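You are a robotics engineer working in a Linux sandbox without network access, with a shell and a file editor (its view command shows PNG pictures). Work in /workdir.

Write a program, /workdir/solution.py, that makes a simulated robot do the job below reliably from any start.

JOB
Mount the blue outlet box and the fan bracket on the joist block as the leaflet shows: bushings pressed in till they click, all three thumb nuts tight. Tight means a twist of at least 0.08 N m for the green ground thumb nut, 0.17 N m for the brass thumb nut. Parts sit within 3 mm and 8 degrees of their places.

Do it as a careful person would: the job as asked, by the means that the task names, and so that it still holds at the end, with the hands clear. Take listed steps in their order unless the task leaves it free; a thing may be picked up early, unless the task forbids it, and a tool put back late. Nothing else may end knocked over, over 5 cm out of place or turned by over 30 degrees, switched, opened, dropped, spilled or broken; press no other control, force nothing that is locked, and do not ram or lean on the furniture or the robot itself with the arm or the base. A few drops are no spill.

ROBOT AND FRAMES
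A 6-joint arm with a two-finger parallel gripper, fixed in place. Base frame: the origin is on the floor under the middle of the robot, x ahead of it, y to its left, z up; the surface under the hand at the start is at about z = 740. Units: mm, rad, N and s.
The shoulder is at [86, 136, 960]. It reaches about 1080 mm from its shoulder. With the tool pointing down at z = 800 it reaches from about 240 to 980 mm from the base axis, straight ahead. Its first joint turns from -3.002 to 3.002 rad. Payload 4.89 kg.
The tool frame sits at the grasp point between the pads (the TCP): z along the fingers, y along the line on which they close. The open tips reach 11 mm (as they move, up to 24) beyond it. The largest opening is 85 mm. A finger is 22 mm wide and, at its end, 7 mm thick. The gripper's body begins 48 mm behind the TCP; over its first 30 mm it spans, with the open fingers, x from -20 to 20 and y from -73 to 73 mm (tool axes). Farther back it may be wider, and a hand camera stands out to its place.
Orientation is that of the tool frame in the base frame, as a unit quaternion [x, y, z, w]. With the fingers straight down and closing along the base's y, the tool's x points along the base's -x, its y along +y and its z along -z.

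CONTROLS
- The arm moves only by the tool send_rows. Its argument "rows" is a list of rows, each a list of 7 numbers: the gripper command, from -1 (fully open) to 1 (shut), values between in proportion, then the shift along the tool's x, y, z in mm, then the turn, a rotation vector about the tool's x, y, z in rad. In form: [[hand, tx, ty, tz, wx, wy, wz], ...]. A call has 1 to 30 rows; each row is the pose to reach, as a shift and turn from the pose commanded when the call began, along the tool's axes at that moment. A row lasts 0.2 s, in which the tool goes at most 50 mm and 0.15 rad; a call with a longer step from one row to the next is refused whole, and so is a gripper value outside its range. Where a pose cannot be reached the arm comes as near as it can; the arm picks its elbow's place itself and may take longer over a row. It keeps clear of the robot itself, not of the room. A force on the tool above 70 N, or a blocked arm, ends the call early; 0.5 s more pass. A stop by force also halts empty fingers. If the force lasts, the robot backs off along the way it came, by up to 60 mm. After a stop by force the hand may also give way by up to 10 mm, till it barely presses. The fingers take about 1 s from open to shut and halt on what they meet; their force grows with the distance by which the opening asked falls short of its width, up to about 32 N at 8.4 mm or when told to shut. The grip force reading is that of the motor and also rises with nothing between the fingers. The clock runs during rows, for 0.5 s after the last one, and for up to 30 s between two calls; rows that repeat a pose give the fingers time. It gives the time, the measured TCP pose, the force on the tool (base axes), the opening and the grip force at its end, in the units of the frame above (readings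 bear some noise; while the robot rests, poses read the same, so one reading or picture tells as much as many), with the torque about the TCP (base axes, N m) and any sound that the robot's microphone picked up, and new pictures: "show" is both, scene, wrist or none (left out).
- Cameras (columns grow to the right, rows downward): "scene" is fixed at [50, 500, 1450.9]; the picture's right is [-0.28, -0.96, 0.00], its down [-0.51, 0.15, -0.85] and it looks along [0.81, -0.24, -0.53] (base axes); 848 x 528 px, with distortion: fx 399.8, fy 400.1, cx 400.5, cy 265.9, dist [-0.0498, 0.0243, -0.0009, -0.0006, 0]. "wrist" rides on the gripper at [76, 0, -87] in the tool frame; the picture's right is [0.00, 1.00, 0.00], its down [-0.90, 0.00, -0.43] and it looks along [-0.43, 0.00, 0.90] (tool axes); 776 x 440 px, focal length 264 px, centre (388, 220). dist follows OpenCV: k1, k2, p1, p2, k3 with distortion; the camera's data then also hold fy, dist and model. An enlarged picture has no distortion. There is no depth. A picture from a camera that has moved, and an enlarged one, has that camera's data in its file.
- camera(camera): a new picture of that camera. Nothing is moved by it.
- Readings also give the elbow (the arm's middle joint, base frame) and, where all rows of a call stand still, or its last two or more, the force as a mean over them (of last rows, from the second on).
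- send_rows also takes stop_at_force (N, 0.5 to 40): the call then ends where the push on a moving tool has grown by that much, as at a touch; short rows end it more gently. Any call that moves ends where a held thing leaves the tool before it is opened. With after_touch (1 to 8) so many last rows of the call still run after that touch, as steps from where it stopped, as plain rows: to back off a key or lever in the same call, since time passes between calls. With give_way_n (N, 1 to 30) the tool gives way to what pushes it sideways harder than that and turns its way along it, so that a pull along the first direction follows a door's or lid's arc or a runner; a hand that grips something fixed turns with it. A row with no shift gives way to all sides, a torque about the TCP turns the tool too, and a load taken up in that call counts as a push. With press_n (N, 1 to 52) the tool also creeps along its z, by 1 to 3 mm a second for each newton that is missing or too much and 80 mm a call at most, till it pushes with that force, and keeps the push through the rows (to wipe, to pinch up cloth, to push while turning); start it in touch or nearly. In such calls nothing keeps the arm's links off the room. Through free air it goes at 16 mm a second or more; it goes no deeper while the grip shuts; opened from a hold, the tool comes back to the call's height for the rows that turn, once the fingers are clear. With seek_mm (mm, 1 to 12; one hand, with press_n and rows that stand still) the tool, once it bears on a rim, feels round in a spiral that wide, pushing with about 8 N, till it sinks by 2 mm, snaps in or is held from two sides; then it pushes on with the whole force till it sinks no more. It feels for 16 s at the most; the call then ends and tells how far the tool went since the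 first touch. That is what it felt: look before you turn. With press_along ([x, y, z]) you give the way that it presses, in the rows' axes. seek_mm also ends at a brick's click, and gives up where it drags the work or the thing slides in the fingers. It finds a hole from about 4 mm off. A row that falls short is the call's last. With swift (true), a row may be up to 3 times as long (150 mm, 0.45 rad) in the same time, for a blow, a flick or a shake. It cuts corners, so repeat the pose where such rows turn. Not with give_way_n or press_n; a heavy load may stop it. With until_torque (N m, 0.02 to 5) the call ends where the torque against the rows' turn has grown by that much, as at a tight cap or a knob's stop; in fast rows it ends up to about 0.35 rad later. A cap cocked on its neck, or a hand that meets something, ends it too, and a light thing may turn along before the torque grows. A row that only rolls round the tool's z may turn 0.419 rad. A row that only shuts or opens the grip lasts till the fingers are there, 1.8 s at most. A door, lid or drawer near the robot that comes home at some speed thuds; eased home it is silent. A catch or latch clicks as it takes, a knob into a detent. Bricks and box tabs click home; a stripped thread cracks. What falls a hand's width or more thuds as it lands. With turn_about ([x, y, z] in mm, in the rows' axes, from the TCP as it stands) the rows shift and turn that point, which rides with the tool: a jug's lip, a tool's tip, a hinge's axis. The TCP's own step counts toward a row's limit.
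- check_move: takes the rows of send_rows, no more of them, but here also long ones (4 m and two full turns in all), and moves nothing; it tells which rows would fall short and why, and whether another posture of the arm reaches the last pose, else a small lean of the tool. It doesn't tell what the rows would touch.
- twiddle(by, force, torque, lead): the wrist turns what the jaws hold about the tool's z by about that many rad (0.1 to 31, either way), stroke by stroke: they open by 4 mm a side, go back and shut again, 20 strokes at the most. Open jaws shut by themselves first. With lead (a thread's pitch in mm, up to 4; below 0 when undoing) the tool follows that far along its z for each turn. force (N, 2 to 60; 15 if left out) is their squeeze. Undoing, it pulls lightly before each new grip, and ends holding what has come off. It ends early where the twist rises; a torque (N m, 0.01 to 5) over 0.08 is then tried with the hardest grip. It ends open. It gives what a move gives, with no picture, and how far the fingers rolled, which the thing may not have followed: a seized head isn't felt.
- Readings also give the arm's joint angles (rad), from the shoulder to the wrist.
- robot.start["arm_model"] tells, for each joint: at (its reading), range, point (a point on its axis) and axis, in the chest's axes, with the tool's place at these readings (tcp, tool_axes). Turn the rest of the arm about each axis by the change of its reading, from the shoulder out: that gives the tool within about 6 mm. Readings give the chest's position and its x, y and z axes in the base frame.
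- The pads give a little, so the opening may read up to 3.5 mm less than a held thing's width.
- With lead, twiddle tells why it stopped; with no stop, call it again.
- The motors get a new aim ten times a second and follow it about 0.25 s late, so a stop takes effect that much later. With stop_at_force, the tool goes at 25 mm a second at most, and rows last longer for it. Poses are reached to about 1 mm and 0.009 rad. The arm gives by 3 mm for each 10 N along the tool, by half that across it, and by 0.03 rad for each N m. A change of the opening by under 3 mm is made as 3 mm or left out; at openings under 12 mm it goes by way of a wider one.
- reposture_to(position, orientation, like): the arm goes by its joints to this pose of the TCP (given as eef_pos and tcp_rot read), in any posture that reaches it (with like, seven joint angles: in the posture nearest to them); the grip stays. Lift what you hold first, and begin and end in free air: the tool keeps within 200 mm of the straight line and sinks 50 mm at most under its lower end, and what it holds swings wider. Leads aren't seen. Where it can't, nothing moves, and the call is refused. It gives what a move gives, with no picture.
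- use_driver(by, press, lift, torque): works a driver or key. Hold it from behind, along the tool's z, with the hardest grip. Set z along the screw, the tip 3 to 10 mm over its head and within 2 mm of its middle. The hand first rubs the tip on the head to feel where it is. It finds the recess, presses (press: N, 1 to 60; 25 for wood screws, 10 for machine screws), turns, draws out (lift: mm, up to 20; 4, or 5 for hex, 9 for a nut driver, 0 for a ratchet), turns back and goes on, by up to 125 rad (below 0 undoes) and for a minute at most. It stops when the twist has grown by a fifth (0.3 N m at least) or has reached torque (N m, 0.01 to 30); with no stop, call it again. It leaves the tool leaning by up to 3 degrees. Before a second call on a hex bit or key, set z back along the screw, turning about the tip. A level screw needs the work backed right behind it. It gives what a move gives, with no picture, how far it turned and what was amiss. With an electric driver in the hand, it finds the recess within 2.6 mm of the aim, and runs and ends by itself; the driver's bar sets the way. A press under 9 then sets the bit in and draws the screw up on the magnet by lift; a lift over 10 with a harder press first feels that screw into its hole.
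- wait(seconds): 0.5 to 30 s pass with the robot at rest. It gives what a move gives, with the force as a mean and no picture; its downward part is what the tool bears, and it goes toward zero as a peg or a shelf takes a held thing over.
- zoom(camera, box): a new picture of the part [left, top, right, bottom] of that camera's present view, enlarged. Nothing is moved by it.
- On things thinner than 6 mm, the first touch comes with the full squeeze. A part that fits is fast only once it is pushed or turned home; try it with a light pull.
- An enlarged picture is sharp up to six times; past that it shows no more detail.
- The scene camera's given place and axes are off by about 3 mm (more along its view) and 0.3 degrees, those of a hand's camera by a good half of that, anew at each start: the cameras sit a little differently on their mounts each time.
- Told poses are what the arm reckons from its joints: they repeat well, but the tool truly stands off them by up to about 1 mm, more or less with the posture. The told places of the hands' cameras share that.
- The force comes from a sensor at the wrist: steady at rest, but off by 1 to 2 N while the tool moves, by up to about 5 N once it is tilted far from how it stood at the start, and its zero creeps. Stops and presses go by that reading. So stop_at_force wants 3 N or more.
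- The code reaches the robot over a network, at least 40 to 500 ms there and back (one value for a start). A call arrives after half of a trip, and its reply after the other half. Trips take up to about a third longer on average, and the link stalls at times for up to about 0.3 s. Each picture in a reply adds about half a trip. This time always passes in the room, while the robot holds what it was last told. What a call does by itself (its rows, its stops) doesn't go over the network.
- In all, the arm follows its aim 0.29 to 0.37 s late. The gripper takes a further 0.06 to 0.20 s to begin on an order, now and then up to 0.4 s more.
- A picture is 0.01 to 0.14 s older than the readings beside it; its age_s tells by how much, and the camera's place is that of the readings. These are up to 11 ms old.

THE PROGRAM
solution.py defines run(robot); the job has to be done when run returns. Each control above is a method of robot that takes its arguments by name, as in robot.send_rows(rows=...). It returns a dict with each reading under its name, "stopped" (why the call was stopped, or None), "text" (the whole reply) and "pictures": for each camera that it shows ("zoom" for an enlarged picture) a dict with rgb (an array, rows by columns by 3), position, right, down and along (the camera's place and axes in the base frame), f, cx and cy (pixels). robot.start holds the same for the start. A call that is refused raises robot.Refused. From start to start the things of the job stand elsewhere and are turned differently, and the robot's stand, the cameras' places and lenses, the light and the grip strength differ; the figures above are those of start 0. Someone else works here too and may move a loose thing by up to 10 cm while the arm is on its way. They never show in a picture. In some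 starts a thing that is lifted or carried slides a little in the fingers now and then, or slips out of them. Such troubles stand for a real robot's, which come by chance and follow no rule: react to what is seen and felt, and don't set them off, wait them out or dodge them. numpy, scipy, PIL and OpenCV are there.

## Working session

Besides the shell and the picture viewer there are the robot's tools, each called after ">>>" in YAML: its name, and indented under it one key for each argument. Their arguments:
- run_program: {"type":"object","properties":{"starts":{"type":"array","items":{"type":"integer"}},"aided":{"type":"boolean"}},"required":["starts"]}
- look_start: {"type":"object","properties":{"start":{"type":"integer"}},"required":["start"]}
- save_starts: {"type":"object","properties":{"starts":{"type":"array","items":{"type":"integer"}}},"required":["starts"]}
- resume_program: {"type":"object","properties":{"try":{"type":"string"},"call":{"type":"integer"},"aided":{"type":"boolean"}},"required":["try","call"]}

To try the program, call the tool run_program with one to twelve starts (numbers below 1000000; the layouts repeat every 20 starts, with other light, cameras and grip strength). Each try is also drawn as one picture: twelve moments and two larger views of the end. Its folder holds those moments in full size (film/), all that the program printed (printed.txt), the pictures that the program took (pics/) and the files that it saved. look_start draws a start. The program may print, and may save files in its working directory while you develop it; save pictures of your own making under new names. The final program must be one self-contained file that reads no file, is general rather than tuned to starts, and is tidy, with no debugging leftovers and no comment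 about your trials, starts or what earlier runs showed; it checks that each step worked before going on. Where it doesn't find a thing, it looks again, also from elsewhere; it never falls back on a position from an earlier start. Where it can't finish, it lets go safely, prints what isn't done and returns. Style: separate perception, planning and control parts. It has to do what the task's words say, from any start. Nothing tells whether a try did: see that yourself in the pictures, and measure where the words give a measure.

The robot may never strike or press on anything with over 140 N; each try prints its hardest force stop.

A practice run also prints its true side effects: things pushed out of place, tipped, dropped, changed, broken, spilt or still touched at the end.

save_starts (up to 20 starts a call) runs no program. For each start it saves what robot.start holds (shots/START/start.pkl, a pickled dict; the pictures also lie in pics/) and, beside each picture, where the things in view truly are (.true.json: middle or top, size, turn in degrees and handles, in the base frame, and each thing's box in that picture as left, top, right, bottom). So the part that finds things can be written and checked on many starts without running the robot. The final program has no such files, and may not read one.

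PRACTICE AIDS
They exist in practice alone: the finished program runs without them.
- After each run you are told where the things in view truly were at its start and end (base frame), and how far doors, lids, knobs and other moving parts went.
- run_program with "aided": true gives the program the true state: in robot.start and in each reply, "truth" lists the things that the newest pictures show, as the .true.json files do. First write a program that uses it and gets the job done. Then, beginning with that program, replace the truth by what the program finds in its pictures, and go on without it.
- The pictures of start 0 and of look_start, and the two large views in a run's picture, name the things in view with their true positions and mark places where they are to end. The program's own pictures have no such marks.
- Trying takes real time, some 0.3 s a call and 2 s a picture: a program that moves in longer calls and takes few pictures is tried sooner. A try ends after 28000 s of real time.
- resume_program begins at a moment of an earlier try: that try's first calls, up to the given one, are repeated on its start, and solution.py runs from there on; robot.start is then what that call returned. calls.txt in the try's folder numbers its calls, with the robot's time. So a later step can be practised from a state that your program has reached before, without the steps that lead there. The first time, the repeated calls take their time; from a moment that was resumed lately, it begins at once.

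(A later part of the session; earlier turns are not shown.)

```bash
cd /workdir; cat src/e_*.py src/f_*.py src/g_*.py
```

```text
# ======================================================================================
# Planning: what stands where, and where the arm can go
# ======================================================================================

class Trouble(Exception):
    """A step did not work as planned."""


class Thing:
    """A loose part, or what may be one."""

    def __init__(self, kind, place, sureness=1.0):
        self.kind, self.pose, self.sureness = kind, place, sureness

    @property
    def body(self):
        return Body(self.kind.shape, self.pose)

    @property
    def middle(self):
        return carry(self.pose, self.kind.shape.middle)


def gaps(bodies, points, limit):
    """The distances of points from the nearest body, up to a limit."""
    result = np.full(len(points), float(limit))
    for shape, place in bodies:
        near = ((points - carry(place, shape.middle)) ** 2).sum(1) < (shape.radius + limit) ** 2
        if near.any():
            result[near] = np.minimum(result[near],
                                      shape.distance(carry(inverse(place), points[near])))
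    return result


class Bench:
    """The work place: table, board and block, the parts on them, and the room's other things."""

    CELL = 8.0
    CORNER = np.array([-480.0, -880.0, TABLE_TOP])
    CELLS = (150, 220, 70)

    def __init__(self, block):
        self.block = block
        self.frame = shift(block[:3, 3]) @ turn(heading(block[:3, 0]) * Z)
        self.loose, self.mounted = [], []
        self.grey = np.full(3, 100.0)
        self.room = np.full(self.CELLS, 200, np.float32)

    @property
    def table(self):
        return self.frame[2, 3] + TABLE_TOP

    def standing(self, but=None):
        """The block and the parts, mounted or loose."""
        return self.fixed(but) + [thing.body for thing in self.loose if thing is not but]

    def fixed(self, but=None):
        return ([Body(BLOCK, self.block), Body(BLOCK_FOOT, self.frame), Body(PEGS, self.frame)]
                + [thing.body for thing in self.mounted if thing is not but])

    def set_heights(self, heights):
        """Takes a map of how far the room's other things rise over the table."""
        levels = (np.arange(self.CELLS[2]) + 0.5) * self.CELL
        taken = heights[..., None] > levels
        outside, inside = (ndimage.distance_transform_edt(mask) for mask in (~taken, taken))
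        self.room = (np.where(taken, 0.5 - inside, outside - 0.5) * self.CELL).astype(np.float32)

    def room_gaps(self, points):
        cells = (carry(inverse(self.frame), points) - self.CORNER) / self.CELL - 0.5
        return ndimage.map_coordinates(self.room, cells.T, order=1, mode='nearest')

    def ground_gaps(self, points):
        return np.minimum(BOARD.distance(carry(inverse(self.frame), points)),
                          points[:, 2] - self.table)

    def gaps(self, points, but=None, limit=40):
        """Distances from the table and from all things of the kit."""
        return np.minimum(gaps(self.standing(but), points, limit), self.ground_gaps(points))

    def hit(self, start, direction):
        """Where a ray first meets the table, the board, the block or what is mounted on it."""
        fixed = [Body(BOARD, self.frame)] + self.fixed()
        end = (self.table - start[2]) / direction[2]
        steps = np.arange(end, max(0, end + 170 / direction[2]), -0.5)[::-1]
        points = start + steps[:, None] * direction
        inside = gaps(fixed, points, 1) < 0
        return points[np.argmax(inside) if inside.any() else -1]

    def hover(self, points):
        """How far a part's points float over the table and all that is fixed on it."""
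        return np.minimum(gaps(self.fixed(), points, 40), self.ground_gaps(points)).min()

    def ground(self, point):
        return self.hit(np.r_[point[:2], self.table + 170], -Z)[2]

    def open_sight(self, eye, point, but=None):
        """Whether nothing stands between an eye and a point."""
        line = point + np.arange(25, length(eye - point), 3)[:, None] * unit(eye - point)
        return self.gaps(line, but).min() > 5 and self.room_gaps(line).min() > 0


class Kinematics:
    """The arm's joints, from the robot's own description of them."""

    def __init__(self, start):
        model = start['arm_model']
        self.used = [i for i, axis in enumerate(model['axis']) if any(axis)]
        self.chest = pose(np.array(start['chest axes']).T, start['chest position'])
        self.at, self.range, self.points, self.axes = (
            np.array(model[name], float)[self.used] for name in ('at', 'range', 'point', 'axis'))
        self.tool = pose(Rotation.from_matrix(np.array(model['tool_axes']).T).as_matrix(),
                         model['tcp'])
        elbow, wrist, offset, _ = self.points[2:]
        knuckle = carry(self.tool, -242 * Z)
        self.balls = [(2, np.linspace(elbow, wrist, 7)), (3, np.linspace(wrist, offset, 3)),
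                      (4, np.linspace(offset, knuckle, 3))]

    def links(self, joints):
        link, links = self.chest, []
        for angle, point, axis in zip(joints - self.at, self.points, self.axes):
            step = turn(angle * unit(axis))
            step[:3, 3] = point - step[:3, :3] @ point
            link = link @ step
            links.append(link)
        return links

    def forward(self, joints):
        return self.links(joints)[-1] @ self.tool

    def spine(self, joints):
        """Points in the middle of the forearm and the wrist."""
        links = self.links(joints)
        return np.vstack([carry(links[index], points) for index, points in self.balls])

    def solve(self, goal, joints=None):
        """The joint angles for a tool pose, elbow up; None where it is out of easy reach."""
        if joints is None:
            wrist = carry(goal, -242 * Z)
            base = heading(wrist[:2] - self.points[0, :2]) - 135 / length(wrist[:2])
            upright = swing(goal[:3, 2], -Z) @ goal
            joints = np.array([base, 0.2, 1.9, 2.1, np.pi / 2,
                               wrap(base - heading(-upright[:3, 0]))])
        for _ in range(25):
            links = self.links(joints)
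            tool = links[-1] @ self.tool
            miss = np.r_[goal[:3, 3] - tool[:3, 3],
                         300 * cv2.Rodrigues(goal[:3, :3] @ tool[:3, :3].T)[0].ravel()]
            if length(miss) < 0.05:
                joints[5] = wrap(joints[5])
                easy = ((joints > self.range[:, 0] + 0.06) & (joints < self.range[:, 1] - 0.06))
                return joints if easy.all() and joints[2] > 0.3 and np.sin(joints[4]) > 0.3 else None
            axes = np.array([link[:3, :3] @ axis for link, axis in zip(links, self.axes)])
            arms = tool[:3, 3] - [carry(link, point) for link, point in zip(links, self.points)]
            slopes = np.c_[np.cross(axes, arms), 300 * axes].T
            step = np.linalg.solve(slopes.T @ slopes + 4 * np.eye(6), slopes.T @ miss)
            joints = joints + step / max(1, np.abs(step).max() / 0.5)
        return None


# tool: the hand's pose; opening: the jaws' on the way there; lean: the angle about the tool's y
# between the fingers and the part's axis (0: straight, so it can be mounted as it is held).
Grasp = namedtuple('Grasp', 'tool opening lean')
# grip: the part's pose in the tool frame.
Load = namedtuple('Load', 'thing grip')

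CAMERA_UP_LIMIT, CAMERA_DOWN_LIMIT = 60 * DEG, 36 * DEG
STANDOFF = 40.0


def hand_down(facing):
    """The hand pointing down, its camera looking towards a heading."""
    return turn(facing * Z) @ turn(np.pi * Y)


def cheapest(options, extra_cost):
    """The option of least cost, from (cost, option) pairs and a dear function that adds to it."""
    best, least = None, np.inf
    for cost, option in sorted(options, key=lambda pair: pair[0]):
        if cost >= least:
            break
        cost += extra_cost(option)
        if cost < least:
            best, least = option, cost
    return best


class Planner:
    """Chooses ways, viewpoints, grasps and places that keep the arm clear of everything."""

    def __init__(self, kinematics, bench):
        self.kinematics, self.bench = kinematics, bench

    def arm_gap(self, joints):
        spine = self.kinematics.spine(joints)
        return min(self.bench.gaps(spine, limit=90).min(), self.bench.room_gaps(spine).min()) - 52

    def crowding(self, tools, opening, but=None, wanted=8.0):
        """The cost of coming nearer to things than wanted; infinite for a touch or out of reach."""
        points, margins = hand_points(round(opening))
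        nearest = wanted
        for tool in tools:
            world = carry(tool, points)
            if (self.bench.ground_gaps(world) - margins).min() < 0:
                return np.inf
            kit = (gaps(self.bench.standing(but), world, 30) - margins).min()
            joints = self.kinematics.solve(tool) if kit >= 0 else None
            if joints is None or self.kinematics.spine(joints)[:, 2].min() < self.bench.table + 70:
                return np.inf
            room = (self.bench.room_gaps(world) - margins).min()
            nearest = min(nearest, kit, room, self.arm_gap(joints))
        return wanted - nearest + 3 * max(0, -nearest)

    def way_gap(self, way, opening, load):
        """The least gap along a way, given as joint angles."""
        points, least = hand_points(round(opening))[0][::3], np.inf
        if load:
            points = np.vstack([points, carry(load.grip, load.thing.kind.shape.points[::2])])
        for joints in way:
            world = carry(self.kinematics.forward(joints), points)
            least = min(least, self.bench.gaps(world, load and load.thing).min(),
                        self.bench.room_gaps(world).min(), self.arm_gap(joints) + 10)
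        return least

    def rise(self, start, height):
        """Joint angles from a pose up to a height, drawing in where the arm is stretched."""
        way, place = [self.kinematics.solve(start)], start
        while way[0] is not None and place[2, 3] < height - 0.1:
            up = min(20, height - place[2, 3]) * Z
            inward = unit(place[:3, 3] * (-1, -1, 0))
            steps = (shift(up + pull * inward) @ place for pull in (0, 8, 20, -15))
            solved = ((step, self.kinematics.solve(step, way[-1])) for step in steps)
            place, joints = next(((p, j) for p, j in solved if j is not None), (None, None))
            if joints is None:
                break
            way.append(joints)
        return way

    def way(self, start, goal, opening, load=None):
        """Poses from start to goal: up, across as low as is safe, and down."""
        best, widest = None, -np.inf
        for height in max(start[2, 3], goal[2, 3]) + np.array([0, 35, 70, 110, 160, 220, 280]):
            up, down = self.rise(start, height), self.rise(goal, height)[::-1]
            if up[0] is None or down[-1] is None:
                break
            turning = np.abs(down[0] - up[-1]) * (50, 50, 40, 20, 20, 7)
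            across = np.linspace(up[-1], down[0], 3 + int(turning.max()))
            ends = min(self.way_gap([end], opening, load) for end in (up[0], down[-1]))
            gap = self.way_gap(across, opening, load)
            gap += min(0, self.way_gap(up + down, opening, load) - min(ends, 15) + 2)
            if length(start[:3, 3] - goal[:3, 3]) < 25 and gap > ends - 3:
                gap = np.inf
            if gap > widest + 3:
                best, widest = up + list(across[1:-1]) + down, gap
            if gap > 20:
                break
        if best is None:
            raise Trouble('no way leads there')
        return [self.kinematics.forward(joints) for joints in best[1:-1]] + [goal]

    def viewpoint(self, point, distance, opening, facing=None, slant=25 * DEG, pitch=0.0, but=None):
        """A hand pose from which the camera sees a point, as nearly as possible as asked.

        slant is the angle of the line of sight from the plumb line, pitch that of the fingers.
        """
        facing = heading(point) if facing is None else facing
        options = []
        for aside, steeper, lean, farther in product(range(-150, 181, 30), (0, -15, 12, 25),
                                                     (0, 15, -15, 30), (1, 1.25, 1.55, 2)):
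            sight, fingers_out = slant + steeper * DEG, pitch + lean * DEG
            if -8 * DEG < sight - fingers_out < 39 * DEG:
                hand = hand_down(facing + aside * DEG)
                eye = point - distance * farther * (hand @ turn(-sight * Y))[:3, 2]
                tool = hand @ turn(-fingers_out * Y)
                tool[:3, 3] = eye - tool[:3, :3] @ CAMERA_MOUNT[:3, 3]
                cost = abs(aside) / 15 + abs(steeper) / 5 + abs(lean) / 5 + 12 * (farther - 1)
                options.append((cost, tool))

        def extra_cost(tool):
            hidden = not self.bench.open_sight(carry(tool, CAMERA_MOUNT[:3, 3]), point, but)
            return self.crowding([tool], opening, wanted=22) + 25 * hidden

        tool = cheapest(options, extra_cost)
        if tool is None:
            raise Trouble('no viewpoint within reach')
        return tool

    def grasp(self, thing, shunned=()):
        """The best grasp of a part, unlike those that have failed."""
        kind = thing.kind
        options = large_grasps(thing) if kind in LARGE else round_grasps(thing)
        outward = unit(thing.middle * (1, 1, 0))
        options = [(cost + 2 * (1 + grasp.tool[:3, 0] @ outward) + 2 * tilt_of(-grasp.tool)
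                    + sum(15 for old in shunned if length((old - grasp.tool)[:3, :3]) < 0.6), grasp)
                   for cost, grasp in options]

        def extra_cost(grasp):
            closed = self.crowding([grasp.tool], kind.width, thing, wanted=0)
            if closed == np.inf:
                return closed
            way = [grasp.tool @ shift(0, 0, -back) for back in (0, STANDOFF / 2, STANDOFF)]
            return closed + self.crowding(way, grasp.opening, thing)

        grasp = cheapest(options, extra_cost)
        if grasp is None:
            raise Trouble(f'the hand cannot get at the {kind.name}')
        return grasp

    def set_down(self, load, near):
        """A hand pose that stands the held part on a free spot, as upright as the hand allows."""
        bench, kind = self.bench, load.thing.kind
        lean = np.arctan2(load.grip[0, 2], -load.grip[2, 2])
        pitch = np.clip(lean, -CAMERA_DOWN_LIMIT, CAMERA_UP_LIMIT)
        spots = carry(bench.frame, [(x, y, TABLE_TOP + 12) for x in range(-230, 130, 20)
                                    for y in range(-420, 460, 20)])
        local = carry(inverse(bench.frame), spots)
        edge = np.abs(np.maximum(np.abs(local[:, 0] - 25) - 120, np.abs(local[:, 1]) - 360))
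        space = np.minimum(gaps(bench.standing(load.thing), spots, 130), bench.room_gaps(spots))
        reach = np.hypot(spots[:, 0], spots[:, 1])
        costs = (np.linalg.norm(spots - near, axis=1) / 60 + np.maximum(110 - space, 0) / 6
                 + np.maximum(np.abs(reach - 590) - 130, 0) / 8)
        costs[(edge < kind.shape.radius + 18) | (space < kind.shape.radius + 25)] = np.inf
        options = []
        for index in np.argsort(costs)[:40]:
            for aside, less in product(range(-150, 181, 30), (0, 6, 15)):
                eased = pitch - np.sign(pitch) * min(abs(pitch), less * DEG)
                tool = hand_down(heading(spots[index]) + aside * DEG) @ turn(eased * Y)
                part = carry(tool @ load.grip, kind.shape.points)
                pads = carry(tool, fingers(round(kind.width)).points)
                tool[:2, 3] = spots[index, :2] - part.mean(0)[:2]
                tool[2, 3] = bench.ground(spots[index]) - min(part[:, 2].min(), pads[:, 2].min()) + 2
                options.append((costs[index] + abs(aside) / 45 + less, tool))
        tool = cheapest(options, lambda tool: self.crowding(
            [tool, shift(25 * Z) @ tool, tool @ shift(0, 0, -STANDOFF)], kind.width + 10,
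            load.thing, wanted=15))
        if tool is None:
            raise Trouble(f'no room to set the {kind.name} down')
        return tool

    def seat_turn(self, load, seats, opening, lift):
        """Of the like poses of a part on its seat, the one at which the hand has most room."""
        options = []
        for seat in seats:
            tool = shift(lift * Z) @ seat @ inverse(load.grip)
            options.append((1 + tool[:3, 0] @ unit(seat[:3, 3] * (1, 1, 0)), (seat, tool)))
        best = cheapest(options, lambda option: min(
            50, self.crowding([option[1]], opening, load.thing, wanted=5))
            + self.crowding([shift(70 * Z) @ option[1]], opening, load.thing, wanted=0))
        if best is None:
            raise Trouble(f'the hand cannot bring the {load.thing.kind.name} to its place')
        return best[0]


def straight_grasp(kind, place):
    """The hand along the part's axis, closing along the part's y."""
    return place @ shift(0, 0, kind.tips + tip_reach(kind.width)) @ turn(np.pi * Y)


def large_grasps(thing):
    """(cost, grasp) pairs: the bracket by its ring, the box by one of its walls."""
    kind = thing.kind
    if kind is FAN_BRACKET:
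        holds = [(turn(side * np.pi * Z), 12) for side in (0, 1)]
    else:
        holds = [(turn(wall * np.pi / 2 * Z) @ shift(0, 58, 0) @ turn(side * np.pi * Z), 18)
                 for wall in range(4) for side in (0, 1)]
    return [(abs(lean) / 2 + 5 * bool(lean),
             Grasp(thing.pose @ hold @ shift(0, 0, kind.tips + 5) @ turn(lean * DEG * Y)
                   @ straight_grasp(kind, shift(0, 0, -kind.tips - 5 + abs(lean) / 8)),
                   kind.width + spare, lean * DEG))
            for hold, spare in holds for lean in (0, -12, 12, -24, 24)]


def round_grasps(thing):
    """(cost, grasp) pairs for a turned part, however it lies."""
    kind, options = thing.kind, []
    middle = kind.shape.middle
    flipped = thing.pose @ shift(middle) @ turn(np.pi * X) @ shift(-middle)
    floor = carry(thing.pose, kind.shape.points)[:, 2].min()
    for place in (thing.pose, flipped)[:1 + kind.flips]:
        tilt = tilt_of(place)
        level = heading(place[2, :2])
        if np.sin(tilt) < 0.2:
            spins = np.arange(0, 360, 15)
        else:
            spins = np.add.outer((0, 180), (0, -12, 12, -25, 25) if tilt < 1 else (0,)).ravel()
        for spin, lean in product(spins, np.arange(-180, 181, 6)):
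            part = place @ turn((level + spin * DEG) * Z)
            turned = part @ turn((np.pi + lean * DEG) * Y)
            if not (turned[2, 2] < -np.cos(CAMERA_UP_LIMIT)
                    and turned[2, 0] > -np.sin(CAMERA_DOWN_LIMIT)):
                continue
            hold = straight_grasp(kind, part) if lean == 0 else leaning_grasp(kind, part, lean, floor)
            if hold is None:
                continue
            left = max(0, lean * DEG - CAMERA_UP_LIMIT, -lean * DEG - CAMERA_DOWN_LIMIT)
            cost = (12 + abs(lean) / 30 + 25 * left) * bool(lean) + 6 * abs(turned[2, 1])
            for spare, tight in ((12, 0), (6, 3)):
                options.append((cost + tight, Grasp(hold, kind.width + spare, lean * DEG)))
    return options


def leaning_grasp(kind, part, lean, floor):
    """The hand at an angle to the part's axis, with as much of the part as can be on the pads."""
    tool = part @ turn((np.pi + lean * DEG) * Y)
    tip = tip_reach(kind.width)
    spots = np.array([(x, 0, tip - depth) for x in np.arange(-8, 9, 1.0)
                      for depth in np.arange(0, 16, 1.0)])
    positions = carry(part, np.mean(kind.band) * Z) - spots @ tool[:3, :3].T
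    corners = positions[:, None] + np.array([(x, 0, tip) for x in (-11, 11)]) @ tool[:3, :3].T
    underside = ((corners - part[:3, 3]) @ part[:3, 2]).min(1)
    along = np.linspace(-0.5, 0.5, 15)[:, None] * np.ptp(kind.band) * (part[:3, 2] @ tool[:3, :3])
    line = spots[:, None] + along
    inset = np.minimum(PAD_HALF_WIDTH - np.abs(line[..., 0]), tip - line[..., 2])
    bearing = np.clip(inset, 0, 2.5).mean(1) / 2.5 * np.ptp(kind.band)
    merit = np.minimum(bearing, 12) + np.minimum(underside - 1, 0) * (abs(lean) <= 66)
    merit[(corners[..., 2].min(1) < floor + 1.5) | (bearing < min(3, np.ptp(kind.band) / 2))] = -99
    best = np.argmax(merit - 0.02 * np.abs(spots[:, 0]))
    return pose(tool[:3, :3], positions[best]) if merit[best] > -99 else None


# ======================================================================================
# Control
# ======================================================================================

class Arm:
    """Moves the arm to poses of the base frame and takes pictures with its camera."""

    def __init__(self, robot):
        self.robot, self.reply = robot, robot.start
        self.aim = self.pose
        self.asked = min(self.opening, FULL_OPENING)
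        self.mount = CAMERA_MOUNT
        self.lens = robot.start['pictures']['wrist']

    @property
    def pose(self):
        return pose(Rotation.from_quat(self.reply['tcp_rot']).as_matrix(), self.reply['eef_pos'])

    @property
    def opening(self):
        return self.reply['opening']

    @property
    def heard(self):
        return self.reply['text'].lower()

    def follow(self, poses, **options):
        """Runs through poses, a row each; False if a force or an obstacle ended that early."""
        grip = float(np.clip(1 - 2 * self.asked / FULL_OPENING, -1, 1))
        for first in range(0, len(poses), 30):
            part, start = poses[first:first + 30], self.aim
            rows = [[grip, *untwist(inverse(start) @ place).tolist()] for place in part]
            self.reply = self.robot.send_rows(rows=rows, **options)
            self.aim = part[-1]
            if self.reply['stopped']:
                self.aim = self.stopping_place([start] + part)
                return False
        return True

    def stopping_place(self, poses):
        """The pose that stays commanded after a stop: on the way, as far as the tool got."""
        here = self.pose
        way = [blend(a, b, share) for a, b in zip(poses, poses[1:])
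               for share in np.linspace(0, 1, 2 + int(5 * length(b[:3, 3] - a[:3, 3])))]
        nearest = min(way, key=lambda place: length(place[:3, 3] - here[:3, 3])
                      + 100 * length(place[:3, :3] - here[:3, :3]))
        return nearest if length(nearest[:3, 3] - here[:3, 3]) < 3 else here

    def run_along(self, way, pace=40):
        """Follows a dense list of poses, starting and ending gently."""
        way = [self.aim] + list(way)
        steps = [untwist(inverse(a) @ b) for a, b in zip(way, way[1:])]
        marks = np.cumsum([0] + [max(length(s[:3]) / pace, length(s[3:]) / 0.13, 1e-6)
                                 for s in steps])
        count = int(np.ceil(marks[-1])) + 2
        paces = np.minimum(np.minimum(np.arange(count), np.arange(count)[::-1]) + 1, 3) / 3
        places = np.interp(np.cumsum(paces) / paces.sum() * marks[-1], marks, range(len(way)))
        index = np.minimum(places.astype(int), len(way) - 2)
        rows = [blend(way[i], way[i + 1], place - i) for i, place in zip(index, places)]
        if not self.follow(rows + rows[-1:]):
            raise Trouble('the move was cut short: ' + str(self.reply['stopped']))
        miss = untwist(inverse(self.aim) @ self.pose)
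        if length(miss[:3]) > 2 or length(miss[3:]) > 0.012:
            goal, self.aim = self.aim, self.pose
            if length(miss[:3]) > 12 or length(miss[3:]) > 0.1 or not self.follow([goal] * 2):
                raise Trouble('the arm did not get where it was sent')

    def move(self, goal, pace=30):
        self.run_along([goal], pace)

    def feel(self, offset, force=4.0, pace=2.0):
        """Shifts slowly in a straight line; False if it met something on the way."""
        count = max(1, int(np.ceil(length(offset) / pace)))
        return self.follow([shift(offset * (i + 1) / count) @ self.aim for i in range(count)],
                           stop_at_force=force)

    def settle(self, position, tolerance=0.25):
        """Corrects the aim until the TCP reads as near to a position as the arm can get it."""
        for _ in range(5):
            miss = position - self.pose[:3, 3]
            if length(miss * (1, 1, 0.4)) < tolerance:
                break
            self.follow([shift(0.7 * miss) @ self.aim] * 2)

    def grip(self, opening):
        self.asked = float(np.clip(opening, 0, FULL_OPENING))
        self.follow([self.aim] * 3)

    def twiddle(self, **how):
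        self.reply = self.robot.twiddle(**how)
        change = untwist(inverse(self.aim) @ self.pose)
        self.aim = self.aim @ shift(0, 0, change[2]) @ turn(change[5] * Z)
        self.asked = self.opening

    def view(self, picture):
        return View(picture, self.reply['eef_pos'], self.mount, self.opening)

    def wide_view(self):
        return self.view(self.robot.camera(camera='wrist')['pictures']['wrist'])

    def close_view(self, points, margin):
        """An enlarged picture that holds the points and so many mm around them."""
        local = carry(inverse(self.pose @ self.mount), np.atleast_2d(points))
        local[:, 2] = np.maximum(local[:, 2], 20)
        size = np.array(self.lens['rgb'].shape[1::-1])
        pixels = (self.lens['cx'], self.lens['cy']) + self.lens['f'] * local[:, :2] / local[:, 2:]
        around = self.lens['f'] * margin / local[:, 2:] * (1 + (local[:, :2] / local[:, 2:]) ** 2)
        low, high = (np.clip(edge, 0, size) for edge in ((pixels - around).min(0),
                                                         (pixels + around).max(0)))
        half = size / 2 * np.clip(((high - low) / size).max(), 1 / 6, 1)
        middle = np.clip((low + high) / 2, half, size - half)
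        box = np.r_[middle - half, middle + half].round().astype(int).tolist()
        return self.view(self.robot.zoom(camera='wrist', box=box)['pictures']['zoom'])
```

```bash
cd /workdir; cat src/i_*.py; cat tails/common.py tails/m1.py tails/m2.py
```

```text
# ======================================================================================
# The job
# ======================================================================================

TABLE_GUESS = 740.0

# seat: the part's pose in the block's frame; entry: how far above that it meets its stud or hole;
# release: how far above it the fingers let go.
Step = namedtuple('Step', 'kind seat entry release')


def on_studs(kind, height, release):
    return [Step(kind, shift(*at, height), STUD_TOP - height, release) for at in STUDS]


STEPS = ([Step(OUTLET_BOX, np.eye(4), STUD_TOP, 0),
          Step(GREEN_NUT, shift(0, 0, BOSS_TOP), GROUND_STUD_TOP - BOSS_TOP, 0)]
         + [Step(CABLE_BUSHING, shift(*at, BOX_FLOOR - 6), 6, 0) for at in CABLE_HOLES]
         + on_studs(STEEL_SPACER, 2.5, 15.5) + on_studs(RUBBER_ISOLATOR, 38.5, 0)
         + [Step(FAN_BRACKET, shift(0, 0, 47.5) @ turn(-45 * DEG * Z), STUD_TOP - 47.5, 0)]
         + on_studs(WIDE_WASHER, 50.5, 3) + on_studs(BRASS_NUT, 52.5, 0))


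class Fitter:
    """Looks, plans and moves, step by step."""

    def __init__(self, robot):
        self.arm = Arm(robot)
        self.kinematics = Kinematics(robot.start)
        self.bench = self.planner = self.load = None
        self.wide_views = []

    # ---- moving and looking

    def go(self, goal, pace=40):
        way = self.planner.way(self.arm.aim, goal, self.arm.opening, self.load)
        self.arm.run_along(way, pace)

    def picture(self, points, margin, but=None):
        view = self.arm.close_view(points, margin)
        view.screens = self.bench.standing(but)
        return view

    def look_at(self, point, distance, margin, but=None, **how):
        self.go(self.planner.viewpoint(point, distance, self.arm.opening, but=but, **how))
        return self.picture(point, margin, but)

    # ---- getting to know the bench

    def suppose_block(self, block):
        """Sets up a bench around a block, with everything taken to be high until it is seen."""
        self.bench = Bench(block)
        self.bench.set_heights(np.full(Bench.CELLS[:2], float(TALLEST_THING)))
        self.planner = Planner(self.kinematics, self.bench)

    def find_block(self):
        arm = self.arm
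        views = [arm.view(arm.lens)]
        for aside in np.array([0, -45, 45, -90, 90, 0]) * DEG:
            for frame in board_guesses(views, TABLE_GUESS, 2):
                self.suppose_block(frame)
                view = self.look_at(frame[:3, 3], 440, 130, slant=20 * DEG)
                view.screens = []
                guesses = [frame @ turn(angle * DEG * Z) for angle in (-6, 0, 6)]
                fit = search([view], BLOCK, guesses, 30, keep=2)[0]
                if fit.support > 0.5 and tilt_of(fit.pose) < 3 * DEG:
                    self.suppose_block(shift(fit.pose[:3, 3]) @ turn(heading(fit.pose[:3, 0]) * Z))
                    return
            self.go(turn(aside * Z) @ shift(480, 0, TABLE_GUESS + 400) @ hand_down(0))
            views.append(arm.wide_view())
        raise Trouble('the joist block is nowhere to be seen')

    def scan(self, rows=(-150, 30, 210), columns=(-330, 20, 370), aside=0.0):
        """Wide and enlarged pictures from above a grid of bench points."""
        wide, close = [], []
        facing = heading(self.bench.frame[:3, 0]) + aside
        self.arm.grip(FULL_OPENING)
        for number, x in enumerate(rows):
            for y in columns[::-1 if number % 2 else 1]:
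                point = carry(self.bench.frame, (x, y, TABLE_TOP))
                self.go(self.planner.viewpoint(point, 480, FULL_OPENING, facing, 18 * DEG, 8 * DEG))
                wide.append(self.arm.wide_view())
                close.append(self.arm.close_view(point, 120))
        return wide, close

    def calibrate_camera(self):
        """Finds the camera's true place on the hand and the block's exact pose."""
        block, views = self.bench.block, []
        for aside, slant, pitch in ((0, 40, 20), (60, 25, 0), (125, 25, 0), (0, 0, -20),
                                    (-60, 45, 20), (-125, 25, 0), (-30, 20, 0)):
            views.append(self.look_at(carry(block, 10 * Z), 250, 100, slant=slant * DEG,
                                      facing=heading(block[:3, 0]) + aside * DEG, pitch=pitch * DEG))
            views[-1].screens = []
        self.arm.mount, block = calibrate(views, BLOCK, block)
        if np.median([support_of(view, BLOCK, block) for view in views]) < 0.5:
            raise Trouble('the joist block cannot be measured')
        self.suppose_block(block)
        return views

    def survey(self):
        self.find_block()
        wide, close = self.scan()
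        self.bench.set_heights(obstacle_heights(wide, self.bench))
        self.calibrate_camera()
        for view in wide + close:
            view.pose = view.tool @ self.arm.mount
        self.wide_views = wide
        self.bench.grey = board_grey(wide, self.bench)
        self.take_stock(wide, close)

    def missing(self, kinds):
        """How many parts of each of the kinds are still needed but not known."""
        known = [thing.kind for thing in self.bench.loose + self.bench.mounted]
        counts = {kind: sum(step.kind is kind for step in STEPS) - known.count(kind) for kind in kinds}
        return {kind: count for kind, count in counts.items() if count > 0}

    def take_stock(self, wide, close):
        """Adds the needed parts that the views show; doubtful ones only after a closer look."""
        bench = self.bench
        for views, kinds in ((wide, LARGE), (close, SMALL)):
            bench.set_heights(obstacle_heights(self.wide_views, bench))
            for thing in find_parts(views, self.missing(kinds), bench):
                if self.missing([thing.kind]):
                    bench.loose.append(thing)
                    if thing.sureness < 0.75 and not self.inspect(thing):
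                        bench.loose.remove(thing)
        bench.set_heights(obstacle_heights(self.wide_views, bench))

    def inspect(self, thing):
        """Measures a loose part from two sides; False if it is not where it was thought to be."""
        kind, size = thing.kind, thing.kind.shape.radius
        views, guesses = [], []
        for aside in (-30 * DEG, 30 * DEG):
            views.append(self.look_at(thing.middle, 160 + size, size + 22, thing,
                                      facing=heading(thing.middle) + aside, slant=30 * DEG,
                                      pitch=14 * DEG))
            seen = recognise(views[-1], kind, thing.middle, self.bench, 16)
            guesses.append(seen.pose)
            if seen.sureness > 0.5:
                thing.pose = seen.pose
        seen = triangulate(views, kind, guesses, self.bench)
        if seen.sureness > 0.4:
            thing.pose, thing.sureness = seen.pose, seen.sureness
        return seen.sureness > 0.4

    # ---- taking a part

    def pick(self, thing, shunned):
        arm, kind = self.arm, thing.kind
        grasp = self.planner.grasp(thing, shunned)
        shunned.append(grasp.tool)
        arm.grip(grasp.opening)
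        ready = grasp.tool @ shift(0, 0, -STANDOFF)
        self.go(ready)
        view = self.picture(thing.middle, kind.shape.radius + 6, thing)
        if support_of(view, kind.shape, thing.pose) < 0.4:
            raise Trouble(f'the {kind.name} has moved')
        arm.settle(ready[:3, 3], 0.5)
        arm.feel(STANDOFF * grasp.tool[:3, 2], 5)
        if length(arm.pose[:3, 3] - grasp.tool[:3, 3]) > 2.5:
            arm.move(ready)
            raise Trouble(f'the fingers met something at the {kind.name}')
        arm.grip(kind.width - (4 if kind is RUBBER_ISOLATOR else 9))
        grip = inverse(arm.pose) @ thing.pose
        self.load = Load(thing, grip)
        arm.move(shift(25 * Z) @ arm.aim, 10)
        self.measure_load()
        return grasp

    def measure_load(self):
        """Finds how the part lies in the fingers."""
        thing, grip = self.load
        shape = thing.kind.shape
        view = self.picture(carry(self.arm.pose @ grip, shape.points[::9]), 10, thing)
        fit = held_part(view, thing.kind, grip)
        if fit.support < 0.35:
            raise Trouble(f'the {thing.kind.name} is not in the fingers')
        self.load = Load(thing, fit.pose)

    def let_go(self, spare):
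        """Opens a little and draws the hand back."""
        arm, thing = self.arm, self.load.thing
        thing.pose, self.load = arm.pose @ self.load.grip, None
        arm.grip(thing.kind.width + spare)
        arm.move(arm.aim @ shift(0, 0, -STANDOFF), 12)

    def stand_up(self):
        """Sets the held part down on a free spot."""
        goal = self.planner.set_down(self.load, self.load.thing.middle)
        self.go(shift(20 * Z) @ goal, 25)
        self.arm.feel(-22 * Z, 3, 1.0)
        self.let_go(12)

    def fetch(self, kind):
        shunned = []
        for _ in range(5):
            thing = next(thing for thing in self.bench.loose if thing.kind is kind)
            if not self.inspect(thing):
                raise Trouble('lost')
            grasp = self.pick(thing, shunned)
            if not grasp.lean or kind in LARGE:
                return
            self.stand_up()
            shunned.clear()

    # ---- mounting it

    def seat_of(self, step):
        inside = step.kind in (GREEN_NUT, CABLE_BUSHING)
        return (self.bench.mounted[0].pose if inside else self.bench.block) @ step.seat

    def offer(self, step):
        """Holds the part just over its stud or hole; gives its pose when it is seated."""
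        kind, seat = step.kind, self.seat_of(step)
        turns = {OUTLET_BOX: 2, FAN_BRACKET: 1}.get(kind, 24)
        seats = [seat @ turn(2 * np.pi * n / turns * Z) for n in range(turns)]
        seat = self.planner.seat_turn(self.load, seats, kind.width + 5, step.release)
        above = shift((step.entry + 10) * Z) @ seat
        self.go(above @ inverse(self.load.grip), 25)
        self.measure_load()
        goal = above @ inverse(self.load.grip)
        self.arm.move(goal)
        self.arm.settle(goal[:3, 3])
        return seat

    def height_over(self, seat):
        return (self.arm.pose @ self.load.grip)[2, 3] - seat[2, 3]

    def lower(self, step, seat):
        self.arm.feel((step.release - self.height_over(seat) - (step.release == 0)) * Z, 5, 1.5)
        return self.height_over(seat)

    def check(self, thing, seat):
        kind = thing.kind
        views = [self.look_at(carry(seat, kind.shape.middle), 160 + kind.shape.radius,
                              kind.shape.radius + 12, thing, facing=heading(seat[:3, 3]) + aside * DEG,
                              slant=28 * DEG, pitch=14 * DEG) for aside in (-40, 40)]
        return fit_pose(views, kind.shape, fit_pose(views, kind.shape, seat, 2.5).pose, 1.0)
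import pickle, time, os, traceback
np.set_printoptions(precision=2,suppress=True,linewidth=200)
class Spy:
    def __init__(s,r,n=0):
        s.r=r; s.start=r.start; s.Refused=r.Refused; s.n=n; s.pics=0; s.loud=False
    def __getattr__(s,name):
        f=getattr(s.r,name)
        def call(**k):
            out=f(**k); s.n+=1
            if name in('zoom','camera'): s.pics+=1
            elif s.loud or out.get('stopped') or name!='send_rows' or 'sound' in out['text'].lower():
                extra=[l for l in out['text'].split('\n') if not l.startswith(('time_s','eef_pos','tcp_rot','force:','torque:','opening','finger_force','joint','elbow','chest'))]
                print(f"   [{s.n}] {name}",{a:b for a,b in k.items() if a!='rows'},len(k.get('rows',())),'p',out['eef_pos'],'F',out['force'],'T',out['torque'],'o',out['opening'],out['finger_force'],' | '.join(extra))
            return out
        return call
def pack(v): return dict(rgb=v.rgb.astype('u1'),tool=v.tool,pose=v.pose,f=v.f,centre=v.centre,opening=v.opening)
_init=View.__init__
def _init2(self,picture,tcp,mount,opening):
    _init(self,picture,tcp,mount,opening); self.opening=opening
View.__init__=_init2
KINDS={k.name:k for k in LARGE+SMALL}
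def unpack(d):
    v=View.__new__(View); v.rgb=d['rgb'].astype(np.float32); v.tool=d['tool']; v.pose=d['pose']; v.f=d['f']; v.centre=d['centre']; v.opening=d['opening']
    v.size=np.array(v.rgb.shape[1::-1]); v.screens=[]; v.slopes={}; v.hand=Body(fingers(round(d['opening'])),v.tool); return v
def save(F,spy,name,**more):
    B=F.bench; T=lambda L:[(t.kind.name,t.pose,t.sureness) for t in L]
    if not os.path.exists('base.pkl'): pickle.dump(dict(start=spy.start,wide=[pack(v) for v in F.wide_views],room=B.room),open('base.pkl','wb'))
    pickle.dump(dict(mount=F.arm.mount,block=B.block,grey=B.grey,loose=T(B.loose),mounted=T(B.mounted),aim=F.arm.aim,asked=F.arm.asked,n=spy.n,
        load=F.load and (B.loose.index(F.load.thing),F.load.grip),**more),open(f'state_{name}.pkl','wb'))
    print(f'## saved {name} at call {spy.n}, pics {spy.pics}, t={F.arm.reply["time_s"]}')
def restore(robot,folder,name):
    b=pickle.load(open(f'/workdir/runs/{folder}/base.pkl','rb')); s=pickle.load(open(f'/workdir/runs/{folder}/state_{name}.pkl','rb'))
    spy=Spy(robot,s['n']); spy.start=b['start']; F=Fitter(spy); F.arm.reply=robot.start
    F.arm.mount,F.arm.aim,F.arm.asked=s['mount'],s['aim'],s['asked']; F.bench=B=Bench(s['block']); B.grey,B.room=s['grey'],b['room']
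    F.planner=Planner(F.kinematics,B); F.wide_views=[unpack(d) for d in b['wide']]
    B.loose,B.mounted=([Thing(KINDS[n],p,u) for n,p,u in s[k]] for k in('loose','mounted'))
    if s['load']: F.load=Load(B.loose[s['load'][0]],s['load'][1])
    return F,spy,s
def brief(P): return f"{P[:3,3].round(2)} T{tilt_of(P)/DEG:.1f} Y{heading(P[:3,0])/DEG:.1f}"
NOTE=[0]
def note(tag,view,shape,place):
    """saves an overlay and the view"""
    im=(255*(view.rgb[:,:,::-1]/255.)**0.75).astype('u1').copy(); p,t=visible_edges(view,shape,place)
    if len(p):
        px,n=draw_edges(view,place,p,t); o,w=find_edges(view,px,n,4)
        for q,ww,oo in zip(px,w,o): cv2.circle(im,tuple(int(x) for x in np.round(q*16)),20,(0,255,255) if ww>0.2 and abs(oo)<2 else (255,0,255),-1,cv2.LINE_AA,4)
    NOTE[0]+=1; os.makedirs('notes',exist_ok=True); name=f'notes/{NOTE[0]:03d}_{tag}'
    cv2.imwrite(name+'.jpg',im)
    names={id(v):k for k,v in globals().items() if isinstance(v,Shape)}
    pickle.dump(dict(pack(view),place=place,shape=names[id(shape)],screens=[(names[id(s)],P) for s,P in view.screens]),open(name+'.pkl','wb'))
    return NOTE[0]
def short(kind): return kind.name.split()[-1] if 'nut' not in kind.name else kind.name.split()[0]
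_tri=triangulate
def triangulate(views,kind,guesses,bench):
    t=_tri(views,kind,guesses,bench)
    print('  inspect',[note('inspect_'+short(kind),v,kind.shape,t.pose) for v in views],kind.name,t.middle.round(1),brief(t.pose),f'sure {t.sureness:.2f} hover {bench.hover(carry(t.pose,kind.shape.points)):.1f}','guesses',[round(tilt_of(g)/DEG) for g in guesses]); return t
_held=held_part
def held_part(view,kind,grip):
    f=_held(view,kind,grip); free=inverse(view.tool)@fit_pose([view],kind.shape,view.tool@f.pose,1.0).pose
    print('  held',note('held_'+short(kind),view,kind.shape,view.tool@f.pose),f.pose[:3,3],'was',grip[:3,3],'rot',untwist(inverse(grip)@f.pose)[3:]/DEG,f'sup {f.support:.2f}','free',free[:3,3],untwist(inverse(grip)@free)[3:]/DEG,'open',view.opening); return f
_find=find_parts
def find_parts(views,wanted,bench):
    out=_find(views,wanted,bench)
    for t in out: print('  cand',t.kind.name,t.middle.round(),f'T{tilt_of(t.pose)/DEG:.0f} {t.sureness:.2f}')
    return out
_cal=calibrate
def calibrate(views,shape,place):
    m,p=_cal(views,shape,place); print('  calib',untwist(inverse(CAMERA_MOUNT)@m)*[1,1,1,1e3,1e3,1e3],brief(p),np.array([support_of(v,shape,p) for v in views]))
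    return m,p
def checked(F,thing,seat):
    look=F.look_at; views=[]
    F.look_at=lambda *a,**k:(views.append(look(*a,**k)),views[-1])[1]
    f=F.check(thing,seat); del F.look_at
    print('  check',[note('check_'+short(thing.kind),v,thing.kind.shape,f.pose) for v in views],brief(inverse(seat)@f.pose),f'sup {f.support:.2f}')
    return f
def run(robot):
    spy=Spy(robot); F=Fitter(spy); t=time.time()
    F.survey(); print('survey',time.time()-t); save(F,spy,'survey')
    spy.loud=True
    step=STEPS[0]; F.fetch(step.kind); seat=F.offer(step); print('height',F.lower(step,seat))
    thing=F.load.thing; F.let_go(8); spy.loud=False
    thing.pose=checked(F,thing,seat).pose; F.bench.loose.remove(thing); F.bench.mounted.append(thing); save(F,spy,'box')
    step=STEPS[1]; F.fetch(step.kind); seat=F.offer(step); save(F,spy,'green_offered',seat=seat); spy.loud=True; print('height',F.lower(step,seat))
    F.measure_load()
    F.arm.twiddle(by=6.28,force=15,torque=0.12,lead=1.0)
def run(robot):
    F,spy,s=restore(robot,'007_start21','green_offered'); spy.n=155; seat=s['seat']; step=STEPS[1]; spy.loud=True
    print('height',F.lower(step,seat))
    for i in range(4):
        F.arm.twiddle(by=18,force=15,torque=0.13,lead=0.8); print(F.arm.reply['text'], list(F.arm.reply)); print('height',F.height_over(seat), F.arm.aim[:3,3])
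        if F.arm.reply['fingers rolled']<17.9: break
    thing=F.load.thing; F.let_go(9); spy.loud=False
    thing.pose=checked(F,thing,seat).pose; F.bench.loose.remove(thing); F.bench.mounted.append(thing); save(F,spy,'green')
    step=STEPS[2]; F.fetch(step.kind); seat=F.offer(step); save(F,spy,'bushing_offered',seat=seat); spy.loud=True; print('height',F.lower(step,seat))
    F.measure_load()
    for i in range(8):
        F.arm.follow([shift(-1.5*Z)@F.arm.aim]*4); print('height',F.height_over(seat))
        if F.arm.reply['force'][2]>45: break
    F.measure_load()
```

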